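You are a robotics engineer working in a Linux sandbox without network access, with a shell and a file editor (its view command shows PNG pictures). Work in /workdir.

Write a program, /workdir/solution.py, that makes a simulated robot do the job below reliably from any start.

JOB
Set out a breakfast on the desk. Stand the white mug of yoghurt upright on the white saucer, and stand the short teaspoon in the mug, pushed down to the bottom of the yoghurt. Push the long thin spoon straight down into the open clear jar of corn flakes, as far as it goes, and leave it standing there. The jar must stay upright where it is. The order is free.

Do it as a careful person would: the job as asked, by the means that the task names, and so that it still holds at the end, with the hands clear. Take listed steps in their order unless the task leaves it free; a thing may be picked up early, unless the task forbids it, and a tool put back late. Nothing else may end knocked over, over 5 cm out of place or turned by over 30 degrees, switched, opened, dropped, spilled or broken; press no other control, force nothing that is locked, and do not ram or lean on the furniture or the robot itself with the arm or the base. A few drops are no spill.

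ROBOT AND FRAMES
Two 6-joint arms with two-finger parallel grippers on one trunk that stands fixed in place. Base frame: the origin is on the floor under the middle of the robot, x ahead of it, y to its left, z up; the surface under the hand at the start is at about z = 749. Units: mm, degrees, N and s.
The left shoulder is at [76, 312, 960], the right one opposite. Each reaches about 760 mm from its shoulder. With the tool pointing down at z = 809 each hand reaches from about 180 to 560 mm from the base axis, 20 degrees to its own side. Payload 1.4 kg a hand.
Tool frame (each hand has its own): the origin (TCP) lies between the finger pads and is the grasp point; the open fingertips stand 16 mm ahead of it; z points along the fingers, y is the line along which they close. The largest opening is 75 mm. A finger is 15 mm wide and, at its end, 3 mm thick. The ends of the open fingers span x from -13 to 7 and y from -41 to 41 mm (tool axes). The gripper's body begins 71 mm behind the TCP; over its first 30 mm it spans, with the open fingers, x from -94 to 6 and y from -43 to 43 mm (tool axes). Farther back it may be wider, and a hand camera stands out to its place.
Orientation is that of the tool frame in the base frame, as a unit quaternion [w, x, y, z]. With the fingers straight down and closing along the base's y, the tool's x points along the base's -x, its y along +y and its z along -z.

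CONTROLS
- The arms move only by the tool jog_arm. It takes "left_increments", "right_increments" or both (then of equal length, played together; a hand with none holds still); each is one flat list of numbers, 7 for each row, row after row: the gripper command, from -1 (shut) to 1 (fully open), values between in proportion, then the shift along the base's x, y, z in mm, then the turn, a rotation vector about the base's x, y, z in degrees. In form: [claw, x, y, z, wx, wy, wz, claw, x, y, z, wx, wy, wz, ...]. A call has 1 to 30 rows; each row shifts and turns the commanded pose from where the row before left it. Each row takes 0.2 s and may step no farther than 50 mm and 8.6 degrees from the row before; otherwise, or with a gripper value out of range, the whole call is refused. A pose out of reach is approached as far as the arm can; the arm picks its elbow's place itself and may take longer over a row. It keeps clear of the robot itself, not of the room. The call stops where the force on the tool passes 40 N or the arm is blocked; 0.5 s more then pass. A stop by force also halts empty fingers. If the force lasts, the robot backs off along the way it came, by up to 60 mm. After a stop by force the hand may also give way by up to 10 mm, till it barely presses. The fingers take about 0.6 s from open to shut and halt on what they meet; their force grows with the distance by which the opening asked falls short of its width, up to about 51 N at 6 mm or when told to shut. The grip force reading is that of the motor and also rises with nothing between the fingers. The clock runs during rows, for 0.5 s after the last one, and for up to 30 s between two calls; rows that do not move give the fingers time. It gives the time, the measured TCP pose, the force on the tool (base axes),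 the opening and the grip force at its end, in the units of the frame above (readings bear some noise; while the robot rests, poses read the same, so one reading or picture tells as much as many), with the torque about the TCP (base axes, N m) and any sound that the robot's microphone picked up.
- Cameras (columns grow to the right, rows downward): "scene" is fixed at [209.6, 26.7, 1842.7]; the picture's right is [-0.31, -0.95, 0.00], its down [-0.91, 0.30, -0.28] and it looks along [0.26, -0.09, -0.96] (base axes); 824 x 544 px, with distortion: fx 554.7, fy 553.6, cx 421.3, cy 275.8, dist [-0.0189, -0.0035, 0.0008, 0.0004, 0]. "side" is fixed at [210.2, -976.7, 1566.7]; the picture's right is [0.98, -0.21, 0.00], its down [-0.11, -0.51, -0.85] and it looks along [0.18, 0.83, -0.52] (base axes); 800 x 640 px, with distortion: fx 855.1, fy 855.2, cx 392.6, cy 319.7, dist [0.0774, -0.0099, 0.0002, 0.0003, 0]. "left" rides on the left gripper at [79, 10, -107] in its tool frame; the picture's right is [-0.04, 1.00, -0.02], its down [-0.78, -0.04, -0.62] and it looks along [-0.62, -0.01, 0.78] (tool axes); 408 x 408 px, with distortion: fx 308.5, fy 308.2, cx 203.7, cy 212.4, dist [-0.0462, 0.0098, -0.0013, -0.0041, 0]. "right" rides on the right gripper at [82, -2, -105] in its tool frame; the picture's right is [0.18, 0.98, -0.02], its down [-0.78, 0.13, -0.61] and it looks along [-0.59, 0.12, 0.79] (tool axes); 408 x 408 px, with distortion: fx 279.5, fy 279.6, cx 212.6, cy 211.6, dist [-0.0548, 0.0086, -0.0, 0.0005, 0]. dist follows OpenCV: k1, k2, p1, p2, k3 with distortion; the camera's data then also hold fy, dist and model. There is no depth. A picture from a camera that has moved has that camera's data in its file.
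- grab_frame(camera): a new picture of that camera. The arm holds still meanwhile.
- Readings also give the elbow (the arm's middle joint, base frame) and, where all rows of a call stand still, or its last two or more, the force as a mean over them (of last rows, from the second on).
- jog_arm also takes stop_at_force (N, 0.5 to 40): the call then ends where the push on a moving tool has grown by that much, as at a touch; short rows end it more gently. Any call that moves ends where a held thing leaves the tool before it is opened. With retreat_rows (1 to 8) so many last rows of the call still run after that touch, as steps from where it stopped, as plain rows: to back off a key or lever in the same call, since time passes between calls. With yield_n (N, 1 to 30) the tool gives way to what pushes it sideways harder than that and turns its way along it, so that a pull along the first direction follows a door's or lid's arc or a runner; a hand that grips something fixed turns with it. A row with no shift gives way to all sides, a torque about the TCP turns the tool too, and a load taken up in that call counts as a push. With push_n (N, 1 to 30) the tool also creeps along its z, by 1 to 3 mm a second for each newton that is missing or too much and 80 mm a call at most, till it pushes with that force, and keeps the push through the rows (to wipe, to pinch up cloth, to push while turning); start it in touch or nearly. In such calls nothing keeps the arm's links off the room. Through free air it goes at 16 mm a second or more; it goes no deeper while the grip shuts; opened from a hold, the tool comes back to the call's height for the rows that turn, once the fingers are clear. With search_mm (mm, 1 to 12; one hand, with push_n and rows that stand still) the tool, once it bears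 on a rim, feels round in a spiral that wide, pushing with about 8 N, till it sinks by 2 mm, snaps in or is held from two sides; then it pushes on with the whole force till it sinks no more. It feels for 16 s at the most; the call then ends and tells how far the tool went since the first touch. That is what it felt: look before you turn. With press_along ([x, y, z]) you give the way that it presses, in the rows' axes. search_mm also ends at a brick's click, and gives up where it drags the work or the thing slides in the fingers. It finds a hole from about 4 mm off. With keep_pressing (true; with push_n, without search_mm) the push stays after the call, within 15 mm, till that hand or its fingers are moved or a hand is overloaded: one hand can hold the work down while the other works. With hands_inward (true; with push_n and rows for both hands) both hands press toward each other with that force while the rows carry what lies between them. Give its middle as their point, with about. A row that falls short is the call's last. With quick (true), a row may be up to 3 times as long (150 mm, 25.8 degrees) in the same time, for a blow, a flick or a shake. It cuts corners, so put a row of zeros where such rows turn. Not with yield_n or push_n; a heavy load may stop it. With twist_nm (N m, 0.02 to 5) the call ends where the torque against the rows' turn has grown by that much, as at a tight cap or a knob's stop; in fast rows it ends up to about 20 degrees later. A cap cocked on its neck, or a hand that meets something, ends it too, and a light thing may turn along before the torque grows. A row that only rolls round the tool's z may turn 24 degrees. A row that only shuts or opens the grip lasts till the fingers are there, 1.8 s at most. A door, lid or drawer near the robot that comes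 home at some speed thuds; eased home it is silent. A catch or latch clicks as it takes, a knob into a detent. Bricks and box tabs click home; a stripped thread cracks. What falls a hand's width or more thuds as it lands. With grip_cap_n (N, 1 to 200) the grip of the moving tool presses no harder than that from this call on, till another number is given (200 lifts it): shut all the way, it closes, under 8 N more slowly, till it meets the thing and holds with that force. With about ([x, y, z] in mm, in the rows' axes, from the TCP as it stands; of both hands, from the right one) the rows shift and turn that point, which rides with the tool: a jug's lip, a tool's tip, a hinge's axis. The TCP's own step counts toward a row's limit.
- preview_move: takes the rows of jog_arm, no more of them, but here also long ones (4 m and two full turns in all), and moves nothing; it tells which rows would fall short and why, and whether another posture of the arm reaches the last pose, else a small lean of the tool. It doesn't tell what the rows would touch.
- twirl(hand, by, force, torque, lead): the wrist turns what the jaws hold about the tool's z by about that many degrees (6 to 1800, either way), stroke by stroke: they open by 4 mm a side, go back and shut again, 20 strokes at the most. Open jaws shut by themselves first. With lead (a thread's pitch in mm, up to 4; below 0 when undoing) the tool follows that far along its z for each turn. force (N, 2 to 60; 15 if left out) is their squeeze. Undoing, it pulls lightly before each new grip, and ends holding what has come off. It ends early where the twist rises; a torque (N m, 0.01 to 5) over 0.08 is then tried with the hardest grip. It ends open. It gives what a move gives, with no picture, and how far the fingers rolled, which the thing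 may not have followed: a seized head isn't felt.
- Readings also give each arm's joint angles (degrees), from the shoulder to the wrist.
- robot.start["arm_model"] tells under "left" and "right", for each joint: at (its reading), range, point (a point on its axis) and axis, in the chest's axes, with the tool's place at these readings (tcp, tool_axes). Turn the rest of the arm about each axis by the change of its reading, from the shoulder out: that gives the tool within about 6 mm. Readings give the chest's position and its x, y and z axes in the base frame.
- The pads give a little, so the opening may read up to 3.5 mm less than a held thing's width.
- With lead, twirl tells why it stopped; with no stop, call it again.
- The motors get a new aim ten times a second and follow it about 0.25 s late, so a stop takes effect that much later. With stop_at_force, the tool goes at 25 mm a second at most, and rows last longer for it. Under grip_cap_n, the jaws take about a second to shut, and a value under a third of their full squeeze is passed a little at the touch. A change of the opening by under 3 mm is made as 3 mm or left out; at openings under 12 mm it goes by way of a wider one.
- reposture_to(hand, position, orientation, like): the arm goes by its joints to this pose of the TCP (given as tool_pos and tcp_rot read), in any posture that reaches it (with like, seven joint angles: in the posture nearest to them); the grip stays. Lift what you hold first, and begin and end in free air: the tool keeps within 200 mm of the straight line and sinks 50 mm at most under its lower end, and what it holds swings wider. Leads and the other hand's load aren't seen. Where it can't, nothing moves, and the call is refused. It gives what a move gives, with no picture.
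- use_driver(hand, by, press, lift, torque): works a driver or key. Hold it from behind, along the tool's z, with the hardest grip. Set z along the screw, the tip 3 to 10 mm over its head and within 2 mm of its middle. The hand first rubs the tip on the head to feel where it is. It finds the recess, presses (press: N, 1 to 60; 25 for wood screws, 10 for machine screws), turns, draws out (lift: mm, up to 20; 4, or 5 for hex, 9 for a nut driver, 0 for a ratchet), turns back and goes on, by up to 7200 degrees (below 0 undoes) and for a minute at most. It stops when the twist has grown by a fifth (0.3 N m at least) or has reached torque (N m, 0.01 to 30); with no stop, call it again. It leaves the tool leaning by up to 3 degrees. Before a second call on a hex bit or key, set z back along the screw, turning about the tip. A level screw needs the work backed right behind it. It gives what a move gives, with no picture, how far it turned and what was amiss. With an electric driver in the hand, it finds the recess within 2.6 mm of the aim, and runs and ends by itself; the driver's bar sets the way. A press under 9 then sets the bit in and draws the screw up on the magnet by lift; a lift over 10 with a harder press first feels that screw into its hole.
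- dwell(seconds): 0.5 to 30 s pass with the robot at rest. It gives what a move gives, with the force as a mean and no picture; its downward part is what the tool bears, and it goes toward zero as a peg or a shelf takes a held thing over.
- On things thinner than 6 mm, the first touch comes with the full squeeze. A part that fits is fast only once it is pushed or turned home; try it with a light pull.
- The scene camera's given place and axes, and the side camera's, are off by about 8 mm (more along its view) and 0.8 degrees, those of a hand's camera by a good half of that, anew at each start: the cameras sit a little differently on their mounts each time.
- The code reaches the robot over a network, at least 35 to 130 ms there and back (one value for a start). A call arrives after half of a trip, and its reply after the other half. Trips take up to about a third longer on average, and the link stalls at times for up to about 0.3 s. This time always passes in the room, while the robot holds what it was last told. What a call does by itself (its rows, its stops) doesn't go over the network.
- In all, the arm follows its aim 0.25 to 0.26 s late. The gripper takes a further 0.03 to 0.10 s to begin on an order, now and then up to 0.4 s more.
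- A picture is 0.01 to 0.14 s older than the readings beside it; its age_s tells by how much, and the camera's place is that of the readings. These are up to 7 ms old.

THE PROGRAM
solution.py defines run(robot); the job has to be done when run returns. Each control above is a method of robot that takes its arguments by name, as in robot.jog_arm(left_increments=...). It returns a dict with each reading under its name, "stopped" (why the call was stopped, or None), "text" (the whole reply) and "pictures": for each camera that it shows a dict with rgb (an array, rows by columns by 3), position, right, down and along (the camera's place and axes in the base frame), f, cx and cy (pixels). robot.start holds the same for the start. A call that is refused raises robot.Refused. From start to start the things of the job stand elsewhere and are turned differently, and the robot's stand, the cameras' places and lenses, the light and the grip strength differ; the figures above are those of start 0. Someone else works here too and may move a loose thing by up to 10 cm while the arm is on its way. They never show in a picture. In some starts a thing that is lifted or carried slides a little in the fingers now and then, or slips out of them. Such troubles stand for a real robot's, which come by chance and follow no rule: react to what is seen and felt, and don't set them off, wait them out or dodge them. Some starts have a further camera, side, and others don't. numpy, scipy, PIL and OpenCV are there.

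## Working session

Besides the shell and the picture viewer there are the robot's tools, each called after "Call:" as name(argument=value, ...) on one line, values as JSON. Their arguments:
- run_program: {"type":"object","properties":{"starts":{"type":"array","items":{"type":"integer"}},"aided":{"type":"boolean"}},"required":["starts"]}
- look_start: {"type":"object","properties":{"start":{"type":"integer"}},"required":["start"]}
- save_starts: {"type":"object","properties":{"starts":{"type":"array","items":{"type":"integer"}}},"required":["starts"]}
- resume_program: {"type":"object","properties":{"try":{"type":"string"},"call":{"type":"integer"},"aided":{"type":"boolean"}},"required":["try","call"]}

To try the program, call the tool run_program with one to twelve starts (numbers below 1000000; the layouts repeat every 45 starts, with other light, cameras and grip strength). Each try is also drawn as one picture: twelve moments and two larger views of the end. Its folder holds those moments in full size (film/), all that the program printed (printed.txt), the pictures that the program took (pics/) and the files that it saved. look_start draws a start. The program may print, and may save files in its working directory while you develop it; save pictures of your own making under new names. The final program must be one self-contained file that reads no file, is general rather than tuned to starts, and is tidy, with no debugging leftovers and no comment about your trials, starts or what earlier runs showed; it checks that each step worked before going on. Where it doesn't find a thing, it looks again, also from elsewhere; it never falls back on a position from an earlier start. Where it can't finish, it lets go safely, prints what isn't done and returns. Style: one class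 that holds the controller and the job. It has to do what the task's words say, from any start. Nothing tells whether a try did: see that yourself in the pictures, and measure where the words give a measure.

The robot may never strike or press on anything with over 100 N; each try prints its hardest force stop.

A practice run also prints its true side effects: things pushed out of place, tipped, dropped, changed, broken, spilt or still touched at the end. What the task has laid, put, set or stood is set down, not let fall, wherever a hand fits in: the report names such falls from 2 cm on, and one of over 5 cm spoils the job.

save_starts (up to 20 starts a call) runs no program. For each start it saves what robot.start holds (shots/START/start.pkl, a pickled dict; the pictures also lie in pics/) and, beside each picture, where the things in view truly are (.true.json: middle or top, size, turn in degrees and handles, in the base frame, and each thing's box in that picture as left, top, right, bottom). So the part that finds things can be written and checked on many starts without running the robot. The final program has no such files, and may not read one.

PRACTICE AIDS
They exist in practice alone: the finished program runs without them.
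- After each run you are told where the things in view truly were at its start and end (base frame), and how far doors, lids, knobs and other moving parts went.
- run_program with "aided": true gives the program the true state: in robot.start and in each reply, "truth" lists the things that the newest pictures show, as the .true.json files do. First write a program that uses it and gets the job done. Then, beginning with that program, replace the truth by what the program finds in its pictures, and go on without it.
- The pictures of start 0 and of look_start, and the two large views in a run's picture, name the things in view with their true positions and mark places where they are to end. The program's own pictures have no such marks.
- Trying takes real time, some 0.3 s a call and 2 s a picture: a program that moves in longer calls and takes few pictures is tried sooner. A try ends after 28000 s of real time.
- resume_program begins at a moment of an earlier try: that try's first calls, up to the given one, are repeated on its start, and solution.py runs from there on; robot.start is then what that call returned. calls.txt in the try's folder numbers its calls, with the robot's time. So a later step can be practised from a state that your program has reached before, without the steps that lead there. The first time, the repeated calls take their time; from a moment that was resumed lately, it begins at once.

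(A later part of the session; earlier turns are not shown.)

```bash
cd /workdir; wc -l src/*.py; cat src/00_head.py src/10_kin.py src/20_vis.py
```

```text
  146 src/00_head.py
   74 src/10_kin.py
  214 src/20_vis.py
  165 src/25_scene.py
  112 src/27_reg.py
  179 src/30_plan.py
  528 src/40_core.py
 1418 total
"""Set out a breakfast: mug on the saucer, teaspoon in the mug, long spoon in the jar.

The scene camera maps the desk. Each hand picture is registered to that map by the pattern of
the desk top, which tells where the hand truly is. Grasps and paths are searched against a
model of the arms and of what stands on the desk. Units: mm, degrees, N, s.
"""
from collections import Counter
from functools import partial
from itertools import product
from types import SimpleNamespace

import cv2
import numpy as np
from scipy.optimize import least_squares
from scipy.sparse.csgraph import dijkstra
from scipy.spatial.transform import Rotation

# The arms.
SIDE = {"left": 1, "right": -1}
SHOULDER_Z = 959.9
LINKS = ((20, 0, 0), (0, 0, 264), (-60, 0, 245), (0, 0, 74), (0, 0, 0))
JOINT_AXES = (2, 1, 1, 1, 0, 2)
WRIST_TO_TCP = np.array([44.0, 0.0, 166.3])
JOINT_MIN = np.array([-140.0, -60, 28, -85, -85, -115])
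JOINT_MAX = np.array([140.0, 115, 165, 86, 85, 115])
JOINT_SCALE = np.array([20.0, 20, 25, 35, 35, 45])
JOINT_SPARE = np.array([5.0, 4, 15, 3.5, 4, 4])
JOINT_GIVE = np.array([0.72, 0.72, 0.72, 5.7, 5.7, 5.7]) / 1000  # degrees per N mm
FOLDS = ((-30, 112, 62), (-42, 120, 62))
HAND_OUTLINE = ((-35, 0, -55, 75), (80, 0, -117, 35))
FULL_OPEN = 75.0
FINGER_CORNERS = np.array([[-13.0, 0, 16], [7, 0, 16]])

# The things, at their nominal sizes.
DESK_HALF = np.array([245.0, 448.0])
MUG_RADIUS, MUG_HEIGHT, YOGHURT_LEVEL = 39.0, 94.0, 67.0
JAR_RADIUS, JAR_HEIGHT = 50.0, 150.0
SAUCER_RADIUS, SAUCER_HEIGHT = 72.0, 21.0
SPOON_LENGTH = {"long spoon": 216.0, "teaspoon": 151.0}
ROUND_THINGS = {"saucer": (SAUCER_RADIUS, SAUCER_HEIGHT), "lid": (44.0, 16.0),
                "mug": (MUG_RADIUS, MUG_HEIGHT), "timer": (32.0, 62.0),
                "jar": (JAR_RADIUS, JAR_HEIGHT), "fan": (104.0, 58.0)}
STANDING_SPOONS = {f"standing {name}": (35.0, size + 15) for name, size in SPOON_LENGTH.items()}
DRUMS = {**ROUND_THINGS, **STANDING_SPOONS}
GOALS = {"long spoon": "jar", "mug": "saucer", "teaspoon": "mug"}
FLOORS = {"jar": 4.0, "saucer": 9.0, "mug": 7.0}
MUG_WEIGHT, TOUCH_FORCE, PLUNGE_FORCE = 5.0, 3.0, 5.0
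WELL_PLAY = 10.0
FAN_HUB, FAN_RADIUS = 265.0, 138.0
FAN_YAWS = np.arange(-180.0, 180.0, 6.0)

# Handling: the opening on the way down, heights above the desk, and the room to keep.
OPENING = 44.0
HOVER, SKIM_HEIGHT, CARRY_HEIGHT = 40.0, 17.0, 40.0
LEAST_ROOM, TIGHT_ROOM, AMPLE_ROOM = 1.0, 10.0, 30.0
DETOUR_COST = 8.0
MOST_SETBACKS, MOST_ROUNDS = 15, 60

# Flakes and yoghurt barely hold a spoon up, so it stands where the rim catches it at once.
OFFSET_AND_LEAN = {"long spoon": (18.0, 3.5), "teaspoon": (13.0, 5.0)}

# How deep the fingers reach below the mug's rim, by the tool's lean from straight down.
RIM_DEPTHS = {0: 18, 20: 19, 40: 20, 50: 20, 57: 19, 63: 17, 69: 14, 75: 11}

# How far off the scene camera, the desk's height and each arm may be before they are calibrated.
DESK_HEIGHT = 749.0
SCENE_DOUBT = np.array([0.8, 0.8, 0.8, 8, 8, 14, 8])
ARM_DOUBT = np.array([0.7, 1, 0.3, 8, 5, 4, 1, 1, 1.2, 1.5, 2, 4, 0.6, 0.6, 0.6, 1.5, 1, 2])

# Channels of a picture, as weights on the logarithms of red, green and blue; ANY is any contrast.
PALE, WHITE, YELLOW, LIGHT, ANY = range(5)
CHANNELS = np.array([[-1, 1, 0], [-0.5, 0, 1], [0, 1, -1], [0, 1, 0]], np.float32)

UP = np.array([0.0, 0.0, 1.0])


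def pose(rotation=(0, 0, 0), shift=(0, 0, 0)):
    """A 4 x 4 pose from a rotation vector and a shift."""
    out = np.eye(4)
    out[:3, :3] = cv2.Rodrigues(np.radians(np.array(rotation, float)))[0]
    out[:3, 3] = shift
    return out


def hinge(axis, angles, shift=(0, 0, 0)):
    """Poses turned about the x, y or z axis (0, 1, 2), one for each angle."""
    angles = np.radians(angles)
    out = np.tile(np.eye(4), np.shape(angles) + (1, 1))
    i, j = (axis + 1) % 3, (axis + 2) % 3
    out[..., i, i] = out[..., j, j] = np.cos(angles)
    out[..., j, i] = np.sin(angles)
    out[..., i, j] = -np.sin(angles)
    out[..., :3, 3] = shift
    return out


def standing(places):
    """The poses of upright things from their places (x, y, z, yaw)."""
    places = np.asarray(places, float)
    return hinge(2, places[..., 3], places[..., :3])


def shifted(frame, shift):
    return pose(shift=shift) @ frame


def inverse(frame):
    return np.linalg.inv(frame)


def carry(frames, points):
    """Points given in one or many frames, expressed in the frames' parent."""
    points = np.atleast_2d(points)
    return points @ np.swapaxes(frames[..., :3, :3], -1, -2) + frames[..., None, :3, 3]


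def turn_between(start, end):
    return np.degrees(Rotation.from_matrix(end[:3, :3] @ start[:3, :3].T).as_rotvec())


def length(vectors):
    return np.linalg.norm(vectors, axis=-1)


def bearing(vectors):
    vectors = np.asarray(vectors)
    return np.degrees(np.arctan2(vectors[..., 1], vectors[..., 0]))


def wrapped(angles):
    return (angles + 180) % 360 - 180


def ring(radius, height, first=-180, last=170, count=36):
    angles = np.radians(np.linspace(first, last, count))
    return np.c_[radius * np.cos(angles), radius * np.sin(angles), np.full(count, height)]


def lattice(*axes):
    return np.stack(np.meshgrid(*axes, indexing="ij"), -1).reshape(-1, len(axes)).astype(float)


def chain(start, end, count):
    return np.linspace(start, end, count)



def arm_model(hand, errors):
    """An arm with given errors of its base, its joint readings and its tool."""
    shoulder = np.array([60.0, 300.0 * SIDE[hand], SHOULDER_Z])
    return SimpleNamespace(base=pose(errors[:3], shoulder + errors[3:6]), offsets=errors[6:12],
                           tool=pose(errors[12:15], WRIST_TO_TCP + errors[15:]))


def link_frames(arm, joints):
    """The frames of an arm's six links at these joint readings; the last is the tool frame."""
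    frames, frame = [], arm.base
    for k, offset in enumerate(((0, 0, 0),) + LINKS):
        frame = frame @ hinge(JOINT_AXES[k], joints[..., k] + arm.offsets[k], offset)
        frames.append(frame)
    frames[-1] = frame @ arm.tool
    return frames


def tool_pose(arm, joints):
    return link_frames(arm, joints)[-1]


def joints_for(arm, tools):
    """The elbow-up joint readings for tool poses; out of reach, the elbow is beyond its limit."""
    wrists = inverse(arm.base) @ tools @ inverse(arm.tool)
    swing = bearing(wrists[..., :2, 3])
    local = hinge(2, -swing) @ wrists
    yaw = -np.degrees(np.arcsin(np.clip(local[..., 1, 2], -1, 1)))
    pitch = np.arctan2(local[..., 0, 2], local[..., 2, 2]) % (2 * np.pi)
    roll = bearing((hinge(0, -yaw) @ hinge(1, -np.degrees(pitch)) @ local)[..., :2, 0])
    out = local[..., 0, 3] - LINKS[0][0] - LINKS[3][2] * np.sin(pitch)
    up = local[..., 2, 3] - LINKS[3][2] * np.cos(pitch)
    upper, fore = length(LINKS[1]), length(LINKS[2])
    cosine = (out ** 2 + up ** 2 - upper ** 2 - fore ** 2) / (2 * upper * fore)
    bend = np.arccos(np.clip(cosine, -1, 1))
    shoulder = np.arctan2(out, up) - np.arctan2(fore * np.sin(bend), upper + fore * np.cos(bend))
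    elbow = bend - np.arctan2(LINKS[2][0], LINKS[2][2])
    lifts = np.degrees([shoulder, elbow, pitch - shoulder - elbow])
    return np.stack([swing, *lifts, yaw, roll], -1) - arm.offsets


def joint_room(joints):
    """Degrees left to the nearest joint limit; negative where a posture is impossible."""
    return np.minimum(joints - JOINT_MIN, JOINT_MAX - joints).min(-1)


def finger_balls(opening):
    """Balls (x, y, z, radius) that fill the two fingers, in the tool frame."""
    finger = np.vstack([chain((4, 2, 13, 3), (-8, 2, 13, 3), 3),
                        chain((3, 3, 5, 4), (-14, 3, 5, 4), 3),
                        chain((2, 4, -5, 5), (-22, 4, -5, 5), 4),
                        chain((-1, 7, -18, 8), (-31, 6, -20, 7), 4),
                        chain((-4, 10, -34, 11), (-45, 9, -38, 10), 3),
                        chain((-7, 13, -54, 15), (-72, 11, -58, 14), 4)])
    finger[:, 1] += opening / 2
    return np.vstack([finger, finger * [1, -1, 1, 1]])


def arm_balls(arm, joints, tips):
    """Balls that fill the arm, the hand with its camera, and the tips given in the tool frame."""
    links = ([(0, 0, -15, 48)],
             np.vstack([chain((0, 0, 0, 45), (0, 0, 210, 42), 5), [(0, 0, 264, 55)]]),
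             np.vstack([[(-45, 0, 35, 52)], chain((-60, 0, 85, 42), (-60, 0, 205, 34), 4)]),
             [(0, 0, 0, 42), (-35, 0, 40, 34), (-68, 0, 74, 42)],
             chain((0, 0, -15, 34), (0, 0, 60, 33), 4),
             np.vstack([lattice([-10, -44, -78], [-26, 0, 26], [-82], [19]), [(90, 0, -117, 26)],
                        chain((0, 0, -126, 11), (68, 0, -120, 13), 5)]),
             tips)
    frames, placed = link_frames(arm, joints), []
    for frame, balls in zip(frames + frames[-1:], map(np.array, links)):
        centres = carry(frame, balls[:, :3])
        placed.append(np.concatenate([centres, 0 * centres[..., :1] + balls[:, 3:]], -1))
    return np.concatenate(placed[:5], -2), placed[5], placed[6]

def make_view(picture):
    """A picture's channels with its lens and the camera pose that was reported for it."""
    axes = np.c_[picture["right"], picture["down"], picture["along"]]
    camera = pose(np.degrees(Rotation.from_matrix(axes).as_rotvec()), picture["position"])
    smooth = cv2.GaussianBlur(np.asarray(picture["rgb"], np.float32), (0, 0), 0.6)
    return SimpleNamespace(
        channels=np.log(smooth + 10) @ CHANNELS.T, reported=camera, camera=camera,
        focal=np.array([picture["f"], picture.get("fy", picture["f"])]),
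        centre=np.array([picture["cx"], picture["cy"]]), dist=picture.get("dist", np.zeros(5)),
        hidden=np.zeros(smooth.shape[:2], np.uint8))


def project(view, points, camera=None):
    """The pixels of points; what lies far outside the field of view lands off the picture."""
    camera = view.camera if camera is None else camera
    local = (points - camera[:3, 3]) @ camera[:3, :3]
    depth = np.maximum(local[..., 2], 1.0)
    x, y = local[..., 0] / depth, local[..., 1] / depth
    shrink = np.minimum(1, 1.6 / np.maximum(np.hypot(x, y), 1e-6))
    x, y = x * shrink, y * shrink
    k1, k2, p1, p2, k3 = view.dist
    r2 = x * x + y * y
    gain = 1 + r2 * (k1 + r2 * (k2 + r2 * k3))
    bent = (x * gain + 2 * p1 * x * y + p2 * (r2 + 2 * x * x),
            y * gain + 2 * p2 * x * y + p1 * (r2 + 2 * y * y))
    return np.stack(bent, -1) * view.focal + view.centre


def sample(image, pixels):
    """An image's values at a table of pixels; NaN outside of it."""
    return cv2.remap(image, pixels.astype(np.float32), None, cv2.INTER_LINEAR,
                     borderValue=(np.nan,) * 4)


def visible_channels(view):
    return np.where(view.hidden[..., None] > 0, np.float32(np.nan), view.channels)


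def cover_balls(view, mask, balls, margin):
    sizes = view.focal[0] * (balls[:, 3] + margin) / length(balls[:, :3] - view.camera[:3, 3])
    for pixel, size in zip(project(view, balls[:, :3]), sizes):
        cv2.circle(mask, (int(pixel[0]), int(pixel[1])), int(size) + 1, 1, -1)


def pairs(inner, outer, channel, step):
    """Rows of a template: the channel is higher by about step at inner than at outer."""
    return np.c_[inner, outer, np.full(len(inner), channel), np.full(len(inner), step)]


def edge(points, outward, gap, channel, step):
    outward = gap * np.asarray(outward) / length(outward)[..., None]
    return pairs(points - outward, points + outward, channel, step)


def round_edge(radius, height, gap, channel, step, slope=0, arc=(-180, 170, 36)):
    return edge(ring(radius, height, *arc), ring(1, slope, *arc), gap, channel, step)


def seam(points, outward, gap):
    """An edge with any contrast across it and none along it."""
    return np.vstack([edge(points, outward, gap, ANY, 0.06),
                      edge(points, np.gradient(points, axis=0), gap / 2, ANY, -0.12)])


def flanks(radius, low, high, distance, count=7):
    """Points and outward normals of the two sides of a cylinder seen from that far along -x."""
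    back = min(radius / distance, 0.9)
    for side in (-1, 1):
        way = np.array([-back, side * np.sqrt(1 - back ** 2), 0])
        yield radius * way + chain(low * UP, high * UP, count), way


def spoon_outline(name):
    """Points and outward normals round a spoon that lies with its bowl toward +x."""
    half = SPOON_LENGTH[name] / 2
    bowl = ring(1, 0, -140, 140, 15)
    points = [bowl * [19, 11.5, 0] + [half - 19, 0, 4.5], chain((-half, -3, 2), (-half, 3, 2), 4)]
    normals = [bowl * [11.5, 19, 0], np.tile([-1, 0, 0], (4, 1))]
    for side in (-1, 1):
        points.append(chain((4 - half, 6 * side, 2), (half - 46, 2.8 * side, 2), 12))
        normals.append(np.tile([0, side, 0], (12, 1)))
    return np.vstack(points), np.vstack(normals)


def template(name, gap, distance=np.inf):
    """How a thing stands out from the desk. Round things are described as seen from -x."""
    far, near = (-90, 90, 19), (115, 245, 9)
    if name in SPOON_LENGTH:
        parts = [edge(*spoon_outline(name), gap, WHITE, 0.25)]
    elif name == "saucer":
        parts = [round_edge(68, 20, gap, WHITE, 0.3), round_edge(68, 20, gap, LIGHT, 0.3)]
    elif name == "lid":
        parts = [round_edge(44, 12, gap + 1, YELLOW, 0.6),
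                 pairs(ring(20, 16), ring(56, 8), LIGHT, 0.5)]
    elif name == "timer":
        parts = [pairs(ring(r, 60), ring(48, 35), PALE, -1.0) for r in (8, 23)]
    elif name == "mug":
        parts = [round_edge(MUG_RADIUS - 0.5, MUG_HEIGHT - 1, gap, WHITE, 0.25, 0.5, far),
                 round_edge(MUG_RADIUS - 2, 3, gap, PALE, 0.25, -0.5, near),
                 *(edge(*flank, gap, PALE, 0.2) for flank in flanks(MUG_RADIUS, 20, 88, distance)),
                 pairs(ring(26, MUG_HEIGHT, 90, 270, 10), ring(60, 0, 90, 270, 10), WHITE, 0.7),
                 pairs(ring(36, MUG_HEIGHT, 90, 270, 10), ring(60, 0, 90, 270, 10), LIGHT, 0.6)]
    elif name == "mug from above":
        arcs = ((MUG_RADIUS, MUG_HEIGHT - 1, 0, ()), (MUG_RADIUS - 7, YOGHURT_LEVEL, 0, far),
                (MUG_RADIUS - 2, 3, -0.5, (100, 260, 17)))
        parts = [seam(ring(r, z, *arc), ring(1, slope, *arc), gap) for r, z, slope, arc in arcs]
    elif name == "mug from aside":
        parts = [seam(*flank, gap) for flank in flanks(38, 40, 91, distance, 24)]
        parts.append(seam(ring(38, MUG_HEIGHT, *far), ring(1, 1, *far), gap))
    elif name == "handle":
        line, sides = chain((45, 0, 76), (63, 0, 73), 5), np.array([[0, -1, 0], [0, 1, 0]])
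        parts = [pairs(line, line + 15 * side, WHITE, 0.4) for side in sides]
        parts += [seam(line + 6 * side, side, 2) for side in sides]
    elif name == "jar":
        parts = [round_edge(42.5, JAR_HEIGHT, gap, PALE, 0.12, 0.5, (-40, 40, 7)),
                 round_edge(JAR_RADIUS, 122, gap, PALE, 0.12, 0.2, far),
                 round_edge(JAR_RADIUS - 1, 5, gap, PALE, 0.12, -0.5, near),
                 *(edge(*flank, gap, PALE, 0.12) for flank in flanks(JAR_RADIUS, 15, 115, distance))]
    elif name == "flakes":
        parts = [pairs(ring(14, 105, count=12), ring(46, 105, count=12), YELLOW, 0.4)]
    elif name == "fan":
        parts = [round_edge(104, 5, gap, PALE, 0.2), round_edge(104, 5, gap, LIGHT, -0.3)]
    elif name == "desk ends":
        parts = [edge(lattice(np.linspace(-230, 230, 20), [side * DESK_HALF[1]], [0]),
                      (0, side, 0), gap, PALE, -0.2) for side in (-1, 1)]
    else:
        parts = [edge(lattice([side * DESK_HALF[0]], np.linspace(-430, 430, 30), [0]),
                      (side, 0, 0), gap, PALE, -0.2) for side in (-1, 1)]
        parts.append(template("desk ends", gap))
    return np.vstack(parts)


def votes(view, rows, frames, slack=1):
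    """How well each row of a template agrees with the picture, from -1 to 1, at each pose."""
    image, out = visible_channels(view), []
    column, channel = np.arange(len(rows)), rows[:, 6].astype(int)
    for first in range(0, len(frames), 4000):
        some = frames[first:first + 4000]
        inner, outer = (sample(image, project(view, carry(some, rows[:, k:k + 3]))) for k in (0, 3))
        steps = np.dstack([inner - outer, length(inner - outer) - 0.07])
        out.append(np.tanh(steps[:, column, channel] / (slack * rows[:, 7])))
    return np.vstack(out)


def agreement(view, rows, frames, slack=1):
    return np.nan_to_num(votes(view, rows, frames, slack), nan=0.1 / slack).mean(1)


def climb(score, start, spread, rounds=7):
    """The best parameters near start, by a shrinking random search."""
    random = np.random.default_rng(0)
    best, spread = np.array(start, float), np.array(spread, float)
    for _ in range(rounds):
        tries = np.vstack([best, best + spread * random.normal(size=(120, len(best)))])
        best = tries[score(tries).argmax()]
        spread = spread * 0.6
    return best


def facing(view, name, places):
    """Template poses for places: a round thing turns its -x side to the camera."""
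    places = np.array(places, float)
    if name.startswith(("mug", "jar")):
        places[:, 3] = bearing(places[:, :3] - view.camera[:3, 3])
    return standing(places)


def match(view, name, places, gap, slack=1):
    distance = length(np.median(places[:, :2], 0) - view.camera[:2, 3])
    frames = facing(view, name, places)
    score = agreement(view, template(name, gap, max(distance, 100)), frames, slack)
    if name == "jar" and slack == 1:
        score += 0.5 * agreement(view, template("flakes", gap), frames)
    return score


def finest_gap(view, place):
    return max(1.2 * length(place[:3] - view.camera[:3, 3]) / view.focal[0], 1.2)


def outline_votes(view, name, place):
    distance = max(length(place[:2] - view.camera[:2, 3]), 100)
    rows = template(name, 1.5 * finest_gap(view, place), distance)
    return votes(view, rows, facing(view, name, place[None]))[0]


def refine(view, name, place, spread=4.0):
    """Fit a thing near a place: its new place, how well it fits and how much of it is in view."""
    fine = finest_gap(view, place)
    turn = {"desk": 0.15, "long spoon": 0.5, "teaspoon": 0.7}.get(name, 0)
    for gap, reach, slack in ((max(fine, spread), spread, 1), (fine, 0.4 * spread, 3)):
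        place = climb(lambda tries: match(view, name, tries, gap, slack), place,
                      [reach, reach, 0, reach * turn], 5)
    vote = outline_votes(view, name, place)
    seen = np.isfinite(vote)
    vote = vote[seen] if seen.any() else np.zeros(1)
    score = match(view, name, place[None], fine, 3 if name in SPOON_LENGTH else 1)[0]
    return SimpleNamespace(place=place, score=score, seen=seen.mean(), fit=vote.mean(),
                           unbroken=(vote > 0.2).mean())


def search(view, name, places, gap):
    """The best fit of a thing among coarsely spaced places."""
    scores, found = match(view, name, places, gap), []
    for _ in range(5):
        best = places[scores.argmax()]
        found.append(refine(view, name, best, gap))
        if name in SPOON_LENGTH:
            found.append(refine(view, name, found[-1].place + [0, 0, 0, 180], gap))
        near = length(places[:, :2] - best[:2]) < 3 * gap
        scores[near & (abs(wrapped(places[:, 3] - best[3])) < 30)] = -9
    return max(found, key=lambda one: one.score)
```

```bash
cd /workdir; cat src/25_scene.py src/27_reg.py
```

```text
def bulk(name, place):
    """Points round each convex part of a thing."""
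    frame = standing(place)
    if name in SPOON_LENGTH:
        half = SPOON_LENGTH[name] / 2
        parts = [lattice([-half, half], [-10, 10], [3])]
    elif name == "fan":
        head = [np.vstack([ring(r, x)[:, [2, 0, 1]] for r, x in rings]) + FAN_HUB * UP
                for rings in (((134, 37), (100, 77), (100, -3)), ((54, -10), (50, -115)))]
        parts = head + [ring(104, 5), np.vstack([ring(25, 0), ring(25, FAN_HUB)]) - [35, 0, 0]]
    else:
        radius, height = DRUMS[name]
        parts = [np.vstack([ring(radius, 0), ring(radius, height)])]
        if name == "mug":
            parts.append(lattice([39, 72], [-7, 7], [20, 80]))
    return [carry(frame, part) for part in parts]


def find_desk(views, height):
    """The desk's place, x pointing to the wall. The first view finds it, all help with its ends."""
    places = lattice(np.arange(350, 750, 12), np.arange(-560, 560, 12), [height],
                     np.arange(-62, 63, 2))
    places = places[abs(places[:, 3] - bearing(places)) < 24]
    spots = lattice(np.arange(0, 950, 22), np.arange(-900, 900, 22), [height])
    pale = values_at(views[0], views[0].channels[..., PALE], spots)
    wood = spots[pale < np.nanpercentile(pale, [3, 70]) @ [0.6, 0.4]]
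    inside = np.hstack([(abs(carry(frames, wood[::2])[..., :2]) < DESK_HALF).all(2).mean(1)
                        for frames in np.array_split(inverse(standing(places)), 40)])
    place = search(views[0], "desk", places[inside > 0.93 * inside.max()], 9).place
    line = carry(standing(place), lattice([0], np.arange(-150, 151, 3), [0]))
    places = np.c_[line, np.full(len(line), place[3])]
    score = sum(agreement(view, template("desk ends", gap), standing(places))
                for view in views for gap in (8, 20))
    return places[score > score.max() - 0.01].mean(0)


def desk_spots(desk, step, border):
    half = DESK_HALF - border
    local = lattice(np.arange(-half[0], half[0], step), np.arange(-half[1], half[1], step), [0])
    return carry(standing(desk), local)


def values_at(view, image, points):
    pixels = project(view, points)
    return np.concatenate([sample(image, pixels[None, k:k + 30000])[0]
                           for k in range(0, len(pixels), 30000)])


def find_round(view, name, desk, others):
    """Search the desk for a round thing, away from the other things."""
    spots = desk_spots(desk, 6, 25)
    for other, place in others.items():
        if other in ROUND_THINGS:
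            apart = ROUND_THINGS[other][0] + ROUND_THINGS[name][0] - 15
            spots = spots[length(spots[:, :2] - place[:2]) > apart]
    return search(view, name, np.c_[spots, np.zeros(len(spots))], 5)


def find_mug(view, desk, others):
    """Search the saucer for the mug, and then the desk; its yaw is that of its handle."""
    found = None
    if "saucer" in others:
        offsets = lattice(range(-36, 37, 3), range(-36, 37, 3), [FLOORS["saucer"]], [0])
        found = search(view, "mug from above", others["saucer"] + offsets, 3)
    if found is None or found.fit < 0.26:
        found = find_round(view, "mug", desk, others)
        if found.fit < 0.49:
            return None
    yaws = np.arange(-180, 180, 2.0)
    score = agreement(view, template("handle", 0), hinge(2, yaws, found.place[:3]))
    return np.r_[found.place[:3], yaws[sum(np.roll(score, k) for k in range(-3, 4)).argmax()]]


def find_spoon(view, name, desk):
    """Search the desk for a lying spoon, starting from its thin bright streaks."""
    size = int(32 * view.focal[0] / length(desk[:3] - view.camera[:3, 3])) | 1
    disc = cv2.getStructuringElement(cv2.MORPH_ELLIPSE, (size, size))
    streaks = cv2.morphologyEx(view.channels[..., WHITE], cv2.MORPH_TOPHAT, disc)
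    spots = desk_spots(desk, 3, 0)
    strength = np.nan_to_num(values_at(view, streaks * (view.hidden == 0), spots))
    spots = spots[np.argsort(-strength)[:900]]
    yaws = np.arange(-180, 180, 4.0)
    places = np.c_[np.repeat(spots, len(yaws), 0), np.tile(yaws, len(spots))]
    return search(view, name, places, 4)


def fan_marks(view, desk):
    """A function that tells for fan places how well the picture shows cage, motor and foot."""
    image = visible_channels(view)
    wood = np.nanmedian(values_at(view, image, desk_spots(desk, 15, 0)), 0)
    light = view.channels[..., LIGHT]
    busy = cv2.blur(np.minimum(abs(light - cv2.medianBlur(light, 5)), 0.2), (9, 9))
    grey = (image[..., PALE] - wood[PALE] - 0.2) / 0.1
    wires = np.tanh(np.minimum((busy - 0.04) / 0.02, grey))
    dark = np.tanh(np.minimum((wood[LIGHT] + 0.1 - light) / 0.2, grey))
    cage = np.vstack([ring(r, x, -20, 200, 12)[:, [2, 0, 1]] for r, x in ((125, 37), (100, 62))])
    motor = lattice([-100, -75, -50], [-35, 0, 35], [0, 25])
    parts = ((wires, cage + FAN_HUB * UP), (np.fmax(dark, 0.5 * wires), motor + FAN_HUB * UP),
             (np.fmax(dark, wires), ring(92, 8, count=18)))

    def marks(places):
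        values = [sample(mark, project(view, carry(standing(places), points)))
                  for mark, points in parts]
        return np.nan_to_num(np.hstack(values)).mean(1)

    return marks


def find_fan(view, desk):
    marks, spots = fan_marks(view, desk), desk_spots(desk, 10, 60)
    score = np.max([marks(np.c_[spots, np.full(len(spots), yaw)]) for yaw in FAN_YAWS[::3]], 0)
    places = np.c_[spots, np.zeros(len(spots))]
    foot = search(view, "fan", places[score >= score.max() - 0.15], 6).place[:3]
    places = np.c_[np.tile(foot, (len(FAN_YAWS), 1)), FAN_YAWS]
    return places[marks(places).argmax()]


def without(view, things):
    """A copy of a view in which these things are masked."""
    hidden = view.hidden.copy()
    for name, place in things.items():
        for part in bulk(name, place):
            cv2.fillConvexPoly(hidden, cv2.convexHull(np.int32(project(view, part).round())), 1)
    return SimpleNamespace(**{**vars(view), "hidden": hidden})


def find_thing(view, name, desk, others):
    """The place of a thing beside the others, or None if the view doesn't show it."""
    if name in SPOON_LENGTH:
        found = find_spoon(without(view, others), name, desk)
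        least_seen = 0.4 if found.fit > 0.83 and f"standing {name}" not in others else 0.9
        return found.place if found.unbroken > 0.87 and found.seen > least_seen else None
    if name == "mug":
        return find_mug(view, desk, others)
    found = find_round(view, name, desk, others)
    return found.place if found.fit > 0.42 else None


def finger_template(opening, gap):
    """The outline of the dark fingers as the hand camera sees it, in the tool frame."""
    rows = []
    for side in (-1, 1):
        mirror, out = np.array([1, side, 1]), [0, side * opening / 2, 0]
        for points, normal in ((chain((-8, 0.1, 14), (-40, 1.7, -22), 8), (0, -1, 0)),
                               (chain((6, 1.6, 16), (6, 2.4, 16), 4), (1, 0, 0.6)),
                               (chain((6, 3.2, 14), (6, 5.7, 0), 5), (0, 1, 0)),
                               (chain((6, 7.3, -10), (6, 21.5, -44), 8), (0, 1, 0))):
            rows.append(edge(points * mirror + out, normal * mirror, gap, LIGHT, -0.4))
    return np.vstack(rows)


def find_fingers(view, mount, opening):
    """The shift of the fingers against where the camera's reported mount puts them."""
    view = SimpleNamespace(**{**vars(view), "camera": mount, "hidden": 0 * view.hidden})
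    shift, spread = np.zeros(3), 4.0
    for gap in (2.0, 1.0, 0.5):
        rows = finger_template(opening, gap)

        def score(tries):
            return agreement(view, rows, hinge(2, 0 * tries[:, 0], tries)) - 2e-4 * length(tries) ** 2

        shift, spread = climb(score, shift, [spread] * 3), spread / 2
    return shift, agreement(view, finger_template(opening, 1.0), pose(shift=shift)[None])[0]



def desk_grid(desk, step):
    xs, ys = (np.arange(-half + 6, half - 5, step) for half in DESK_HALF)
    return carry(standing(desk), lattice(xs, ys, [0])).reshape(len(xs), len(ys), 3)


def bare_wood(view):
    """A picture's brightness where it shows bare desk top; NaN elsewhere."""
    pale, yellow = view.channels[..., PALE], view.channels[..., YELLOW]
    wood = (pale < -0.17) & (pale > -1.0) & (yellow < 1.0) & (view.hidden == 0)
    wood = cv2.erode(wood.astype(np.uint8), np.ones((5, 5)))
    return np.where(wood > 0, view.channels[..., LIGHT], np.float32(np.nan))


def desk_pattern(view, wood, grid, camera):
    """The mottling of the desk top at a grid's points, and where the picture shows it."""
    light = sample(wood, project(view, grid, camera))
    rays = camera[:3, 3] - grid
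    shown = np.float32(np.isfinite(light) & (rays[..., 2] > 0.33 * length(rays)))
    light = np.nan_to_num(light) * shown
    step = length(grid[0, 1] - grid[0, 0])
    fine, broad = (cv2.GaussianBlur(light, (0, 0), blur / step)
                   / (cv2.GaussianBlur(shown, (0, 0), blur / step) + 1e-4) for blur in (1.8, 8))
    return np.clip((fine - broad) * shown, -0.15, 0.15), shown


def rough_camera(view, scene, desk):
    """The camera pose near the expected one that best lays its pattern over the scene's."""
    step, reach = 4, 10
    grid, wood, found = desk_grid(desk, step), bare_wood(view), []
    known = np.pad(desk_pattern(scene, bare_wood(scene), grid, scene.camera)[0], reach)
    for turn in lattice([-3, 0, 3], [-3, 0, 3], np.linspace(-7.5, 7.5, 7)):
        camera = pose(turn, view.camera[:3, 3]) @ shifted(view.camera, -view.camera[:3, 3])
        pattern = desk_pattern(view, wood, grid, camera)[0]
        likeness = cv2.matchTemplate(known, pattern, cv2.TM_CCORR) / (length(pattern.ravel()) + 1e-6)
        shift = step * (np.array(np.unravel_index(likeness.argmax(), likeness.shape)) - reach)
        found.append((likeness.max(), shifted(camera, standing(desk)[:3, :2] @ shift)))
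    return max(found, key=lambda one: one[0])[1]


def patch_shifts(seen, known, reach):
    """Rows of (row, column, shift in rows, shift in columns) for the patches that match."""
    half, out = 13, []
    (pattern, shown), (reference, mapped) = seen, known
    reference = np.pad(reference, reach)
    for i, j in product(*(range(0, size - 2 * half, 10) for size in pattern.shape)):
        patch = np.s_[i:i + 2 * half + 1, j:j + 2 * half + 1]
        if (shown[patch] * mapped[patch]).mean() < 0.65:
            continue
        around = reference[i:i + 2 * (half + reach) + 1, j:j + 2 * (half + reach) + 1]
        likeness = cv2.matchTemplate(around, pattern[patch], cv2.TM_CCOEFF_NORMED)
        y, x = np.unravel_index(likeness.argmax(), likeness.shape)
        if likeness[y, x] > 0.6 and 0 < min(x, y) and max(x, y) < 2 * reach:
            fine = [(a - c) / (2 * a - 4 * b + 2 * c - 1e-9)
                    for a, b, c in (likeness[y - 1:y + 2, x], likeness[y, x - 1:x + 2])]
            out.append([i + half, j + half, y - reach + fine[0], x - reach + fine[1]])
    return np.reshape(out, (-1, 4))


def fit_camera(view, camera, points, pixels):
    """The camera pose that brings points onto their pixels, and which of them agree with it."""
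    def misfit(change):
        return (project(view, points, camera @ pose(change[:3], change[3:])) - pixels).ravel()

    fit = least_squares(misfit, np.zeros(6), loss="cauchy")
    return camera @ pose(fit.x[:3], fit.x[3:]), length(fit.fun.reshape(-1, 2)) < 1.5


def shared_spots(view, scene, desk):
    """Pixels of the same spots of the desk top in a hand picture and in the scene picture."""
    step, camera = 2, rough_camera(view, scene, desk)
    grid, wood = desk_grid(desk, step), bare_wood(view)
    known = desk_pattern(scene, bare_wood(scene), grid, scene.camera)
    for reach in (7, 4, 3):
        found = patch_shifts(desk_pattern(view, wood, grid, camera), known, reach)
        if len(found) < 14:
            return None
        points = grid[tuple(found[:, :2].astype(int).T)]
        pixels = project(view, points, camera)
        points = points + step * found[:, 2:] @ standing(desk)[:3, :2].T
        camera, agree = fit_camera(view, camera, points, pixels)
    return (pixels[agree], project(scene, points[agree])) if agree.mean() > 0.7 else None


def on_level(view, pixels, height, camera):
    """The points at a given height that a camera sees at these pixels."""
    lens = np.vstack([np.c_[np.diag(view.focal), view.centre], UP])
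    flat = cv2.undistortPoints(pixels[:, None], lens, np.array(view.dist, float))[:, 0]
    rays = np.c_[flat, np.ones(len(flat))] @ camera[:3, :3].T
    return camera[:3, 3] + rays * (height - camera[2, 3]) / rays[:, 2:]


def adjust(scene, mounts, sightings):
    """The scene camera's pose, the desk's height and the arms that best explain the sightings."""
    doubt = np.r_[SCENE_DOUBT, ARM_DOUBT, ARM_DOUBT]

    def world(guess):
        errors = guess * doubt
        arms = dict(zip(SIDE, map(arm_model, SIDE, errors[7:].reshape(2, -1))))
        return scene.reported @ pose(errors[:3], errors[3:6]), DESK_HEIGHT + errors[6], arms

    def misfit(guess):
        camera, height, arms = world(guess)
        parts = [guess]
        for hand, joints, view, pixels, scene_pixels in sightings:
            points = on_level(scene, scene_pixels, height, camera)
            off = project(view, points, tool_pose(arms[hand], joints) @ mounts[hand]) - pixels
            parts.append(off.ravel() * np.sqrt(8 / (len(off) + 30)))
        return np.concatenate(parts)

    return world(least_squares(misfit, 0 * doubt).x)
```

```bash
cd /workdir; cat src/30_plan.py
```

```text
def box(frame, low, high):
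    low, high = np.array(low, float), np.array(high, float)
    return inverse(frame @ pose(shift=(low + high) / 2)), (high - low) / 2


def drum(frame, radius, height):
    return inverse(frame @ pose(shift=height / 2 * UP)), np.array([radius, height / 2])


def ball(centre, radius):
    return pose(shift=-centre), np.array([radius])


def distance(solids, points):
    """How far points are from the nearest of some boxes, drums and balls; negative inside."""
    flat = np.float32(points.reshape(-1, 3).T)
    nearest = np.full(flat.shape[1], 999, np.float32)
    for into, half in solids:
        local = np.float32(into[:3, :3]) @ flat + np.float32(into[:3, 3:])
        round_axes = 4 - len(half)
        extent = np.vstack([np.sqrt((local[:round_axes] ** 2).sum(0)), abs(local[round_axes:])])
        beyond = extent - np.float32(half)[:, None]
        gap = np.sqrt((np.maximum(beyond, 0) ** 2).sum(0)) + np.minimum(beyond.max(0), 0)
        nearest = np.minimum(nearest, gap)
    return nearest.reshape(points.shape[:-1])


def room_solids(desk):
    """The desk, the wall and its cupboard, the filing cabinet and the robot's stand."""
    frame, (deep, wide) = standing(desk), DESK_HALF
    return {"desk": [box(frame, (-deep, -wide, -500), (deep, wide, 0))],
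            "room": [box(frame, (deep + 5, -2000, -500), (2000, 2000, 2000)),
                     box(frame, (deep - 170, -2000, 530), (2000, 2000, 2000)),
                     box(frame, (-deep - 70, -2000, -500), (deep, -wide - 10, 270)),
                     box(np.eye(4), (-300, -430, 0), (165, 430, 860)),
                     drum(pose(shift=(-100, 0, 0)), 60, 2000)]}


def thing_solids(name, place):
    frame = standing(place)
    if name in SPOON_LENGTH:
        half = SPOON_LENGTH[name] / 2
        return {name: [box(frame, (-half, -8, -9), (half, 8, 3))]}
    solids = {name: [drum(frame, *DRUMS[name])]}
    if name == "fan":
        solids[name] += [drum(frame, 60, FAN_HUB), ball(place[:3] + FAN_HUB * UP, FAN_RADIUS)]
    if name == "mug":
        solids["mug handle"] = [box(frame, (MUG_RADIUS, -6, 15), (72, 6, 80))]
    return solids


def thing_balls(name):
    """Balls that fill a thing that is carried, in its own frame."""
    if name in SPOON_LENGTH:
        half = SPOON_LENGTH[name] / 2
        return chain((6 - half, 0, 2, 7), (half - 12, 0, 2, 16), 9)
    body = [np.c_[ring(23, z, -180, 135, 8), np.full(8, 18)] for z in (15, 47, 79)]
    return np.vstack(body + [chain((55, 0, 32, 17), (55, 0, 64, 17), 2)])


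def clearance(arm, joints, tips, solids, touching=()):
    """The room that an arm has in each posture; its tips may touch the solids named."""
    room = 5 * joint_room(joints) + 5
    possible = room > -60
    links, body, tips = arm_balls(arm, joints[possible], tips)
    outer, inner = np.concatenate([body[:, 9:], tips[:, ::3]], 1)[:, :, None], links[:, None, :15]
    gaps = [room[possible],
            (length(outer[..., :3] - inner[..., :3]) - outer[..., 3] - inner[..., 3]).min((1, 2)) + 18]
    bare = np.concatenate([links[:, 2:], body], 1)
    whole = np.concatenate([bare, tips], 1)
    for name, parts in solids.items():
        balls = bare if name in touching else whole
        gap = (distance(parts, balls[..., :3]) - balls[..., 3]).min(1)
        gaps.append(gap + 10 * (name in touching))
    room[possible] = np.min(gaps, 0)
    return room


def spoon_grasps(name):
    """Pinches of a lying spoon's handle. A skewed pinch turns the spoon into line as it shuts,
    unless a slanting edge of a finger rides over the handle."""
    half = SPOON_LENGTH[name] / 2
    for lean, flip, along, skew in product(
            (-41, -33, -24, -12, 0, 10, 20, 28, 35, 42), (0, 180),
            np.arange(14, 2 * half - 50, 16), (-40, -28, -16, 0, 16, 28, 40)):
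        tool = hinge(1, -lean) @ hinge(0, 180) @ hinge(2, flip)
        corners = carry(tool, FINGER_CORNERS)
        lowest = (corners @ [0.01, 0, 1]).argmin()
        hold = shifted(tool, (along - half, 0, 0) - corners[lowest])
        middle = carry(hold, FINGER_CORNERS).mean(0)
        cost = 0.15 * abs(lean - 10) + abs(skew) * ((1.0, 0.4)[lowest] if lean else 0.25)
        yield (hinge(2, skew, middle) @ shifted(hold, -middle), hold, cost + 2 * (along < 20),
               999 * bool(skew))


def mug_grasps():
    """Pinches of the mug's wall at the rim; a flat hand reaches far, but the mug sags in it."""
    for (lean, depth), side, turn in product(RIM_DEPTHS.items(), (-1, 1), range(0, 360, 10)):
        tool = hinge(1, 180 - lean)
        front, lowest = carry(tool, FINGER_CORNERS)
        slope = np.tan(np.radians(lean))
        ahead, behind = min(front[0] - lowest[0], depth / max(slope, 0.1)), depth * slope
        corner = [(behind - ahead) / 2, side * (MUG_RADIUS - 5), MUG_HEIGHT - depth]
        tool = hinge(2, turn) @ shifted(tool, corner - lowest)
        yield tool, tool, (lean / 20) ** 2, 18 * (lean > 45)


def grasps(name):
    """Tool poses in a thing's frame before and after the fingers shut, the cost of each grasp,
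    and what it costs more to bring the thing all the way to its goal with it."""
    return map(np.array, zip(*(mug_grasps() if name == "mug" else spoon_grasps(name))))


def worth(rooms, costs):
    values = rooms - costs - 2 * np.maximum(TIGHT_ROOM - rooms, 0)
    return np.where(rooms > LEAST_ROOM, values, -999.0)


def alike(holds, hold):
    return abs(holds - hold)[:, :3, :3].max((1, 2)) < 0.3


def best_few(holds, values):
    """The indices of some good grasps that are unlike each other."""
    for _ in range(7):
        best = values.argmax()
        if values[best] > -90:
            yield best
        values = np.where(alike(holds, holds[best]), -999, values)


def polyline(corners, scale):
    """Points along straight legs, about a tenth of the scale apart."""
    legs = [chain(a, b, int(10 * abs((b - a) / scale).max()) + 2)[1:]
            for a, b in zip(corners, corners[1:])]
    return np.vstack([corners[0], *legs])


def way_out(point, clearance, scale, margin):
    """Short steps from a tight spot toward more room."""
    random, steps = np.random.default_rng(0), [point]
    while len(steps) < 25 and clearance(steps[-1][None])[0] < margin:
        ways = random.normal(size=(80, len(point)))
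        tries = np.vstack([steps[-1], steps[-1] + 0.07 * scale * ways / length(ways)[:, None]])
        steps.append(tries[clearance(tries).argmax()])
    return steps


def route(start, goal, clearance, scale, margin):
    """A path that keeps a margin except near its ends, or None: two random trees, grown to meet."""
    def reach(first, last):
        leg = polyline([first, last], scale)
        clear = np.cumprod(clearance(leg) >= margin).sum()
        return last if clear == len(leg) else leg[int(0.7 * clear)]

    out, back = (way_out(end, clearance, scale, margin + 2) for end in (start, goal))
    if clearance(np.array([out[-1], back[-1]])).min() < margin:
        return None
    random, trees, target = np.random.default_rng(1), ([out[-1:]], [back[-1:]]), back[-1]
    for turn in range(500):
        for tree in trees[::(-1) ** turn]:
            path = tree[length((np.array([path[-1] for path in tree]) - target) / scale).argmin()]
            target = reach(path[-1], target)
            tree.append(path + [target])
        if trees[0][-1][-1] is trees[1][-1][-1]:
            break
        target = start + random.uniform() * (goal - start)
        target = target + scale * min(0.4 + turn / 40, 1.8) * random.normal(size=len(start))
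    else:
        return None
    path = polyline(trees[0][-1] + trees[1][-1][::-1], scale)
    for _ in range(40 * bool(turn)):
        first, last = np.sort(random.integers(len(path), size=2))
        leg = polyline(path[[first, last]], scale)
        if clearance(leg).min() >= margin:
            path = np.vstack([path[:first], leg, path[last + 1:]])
    return np.vstack([out, path, back[::-1]])
```

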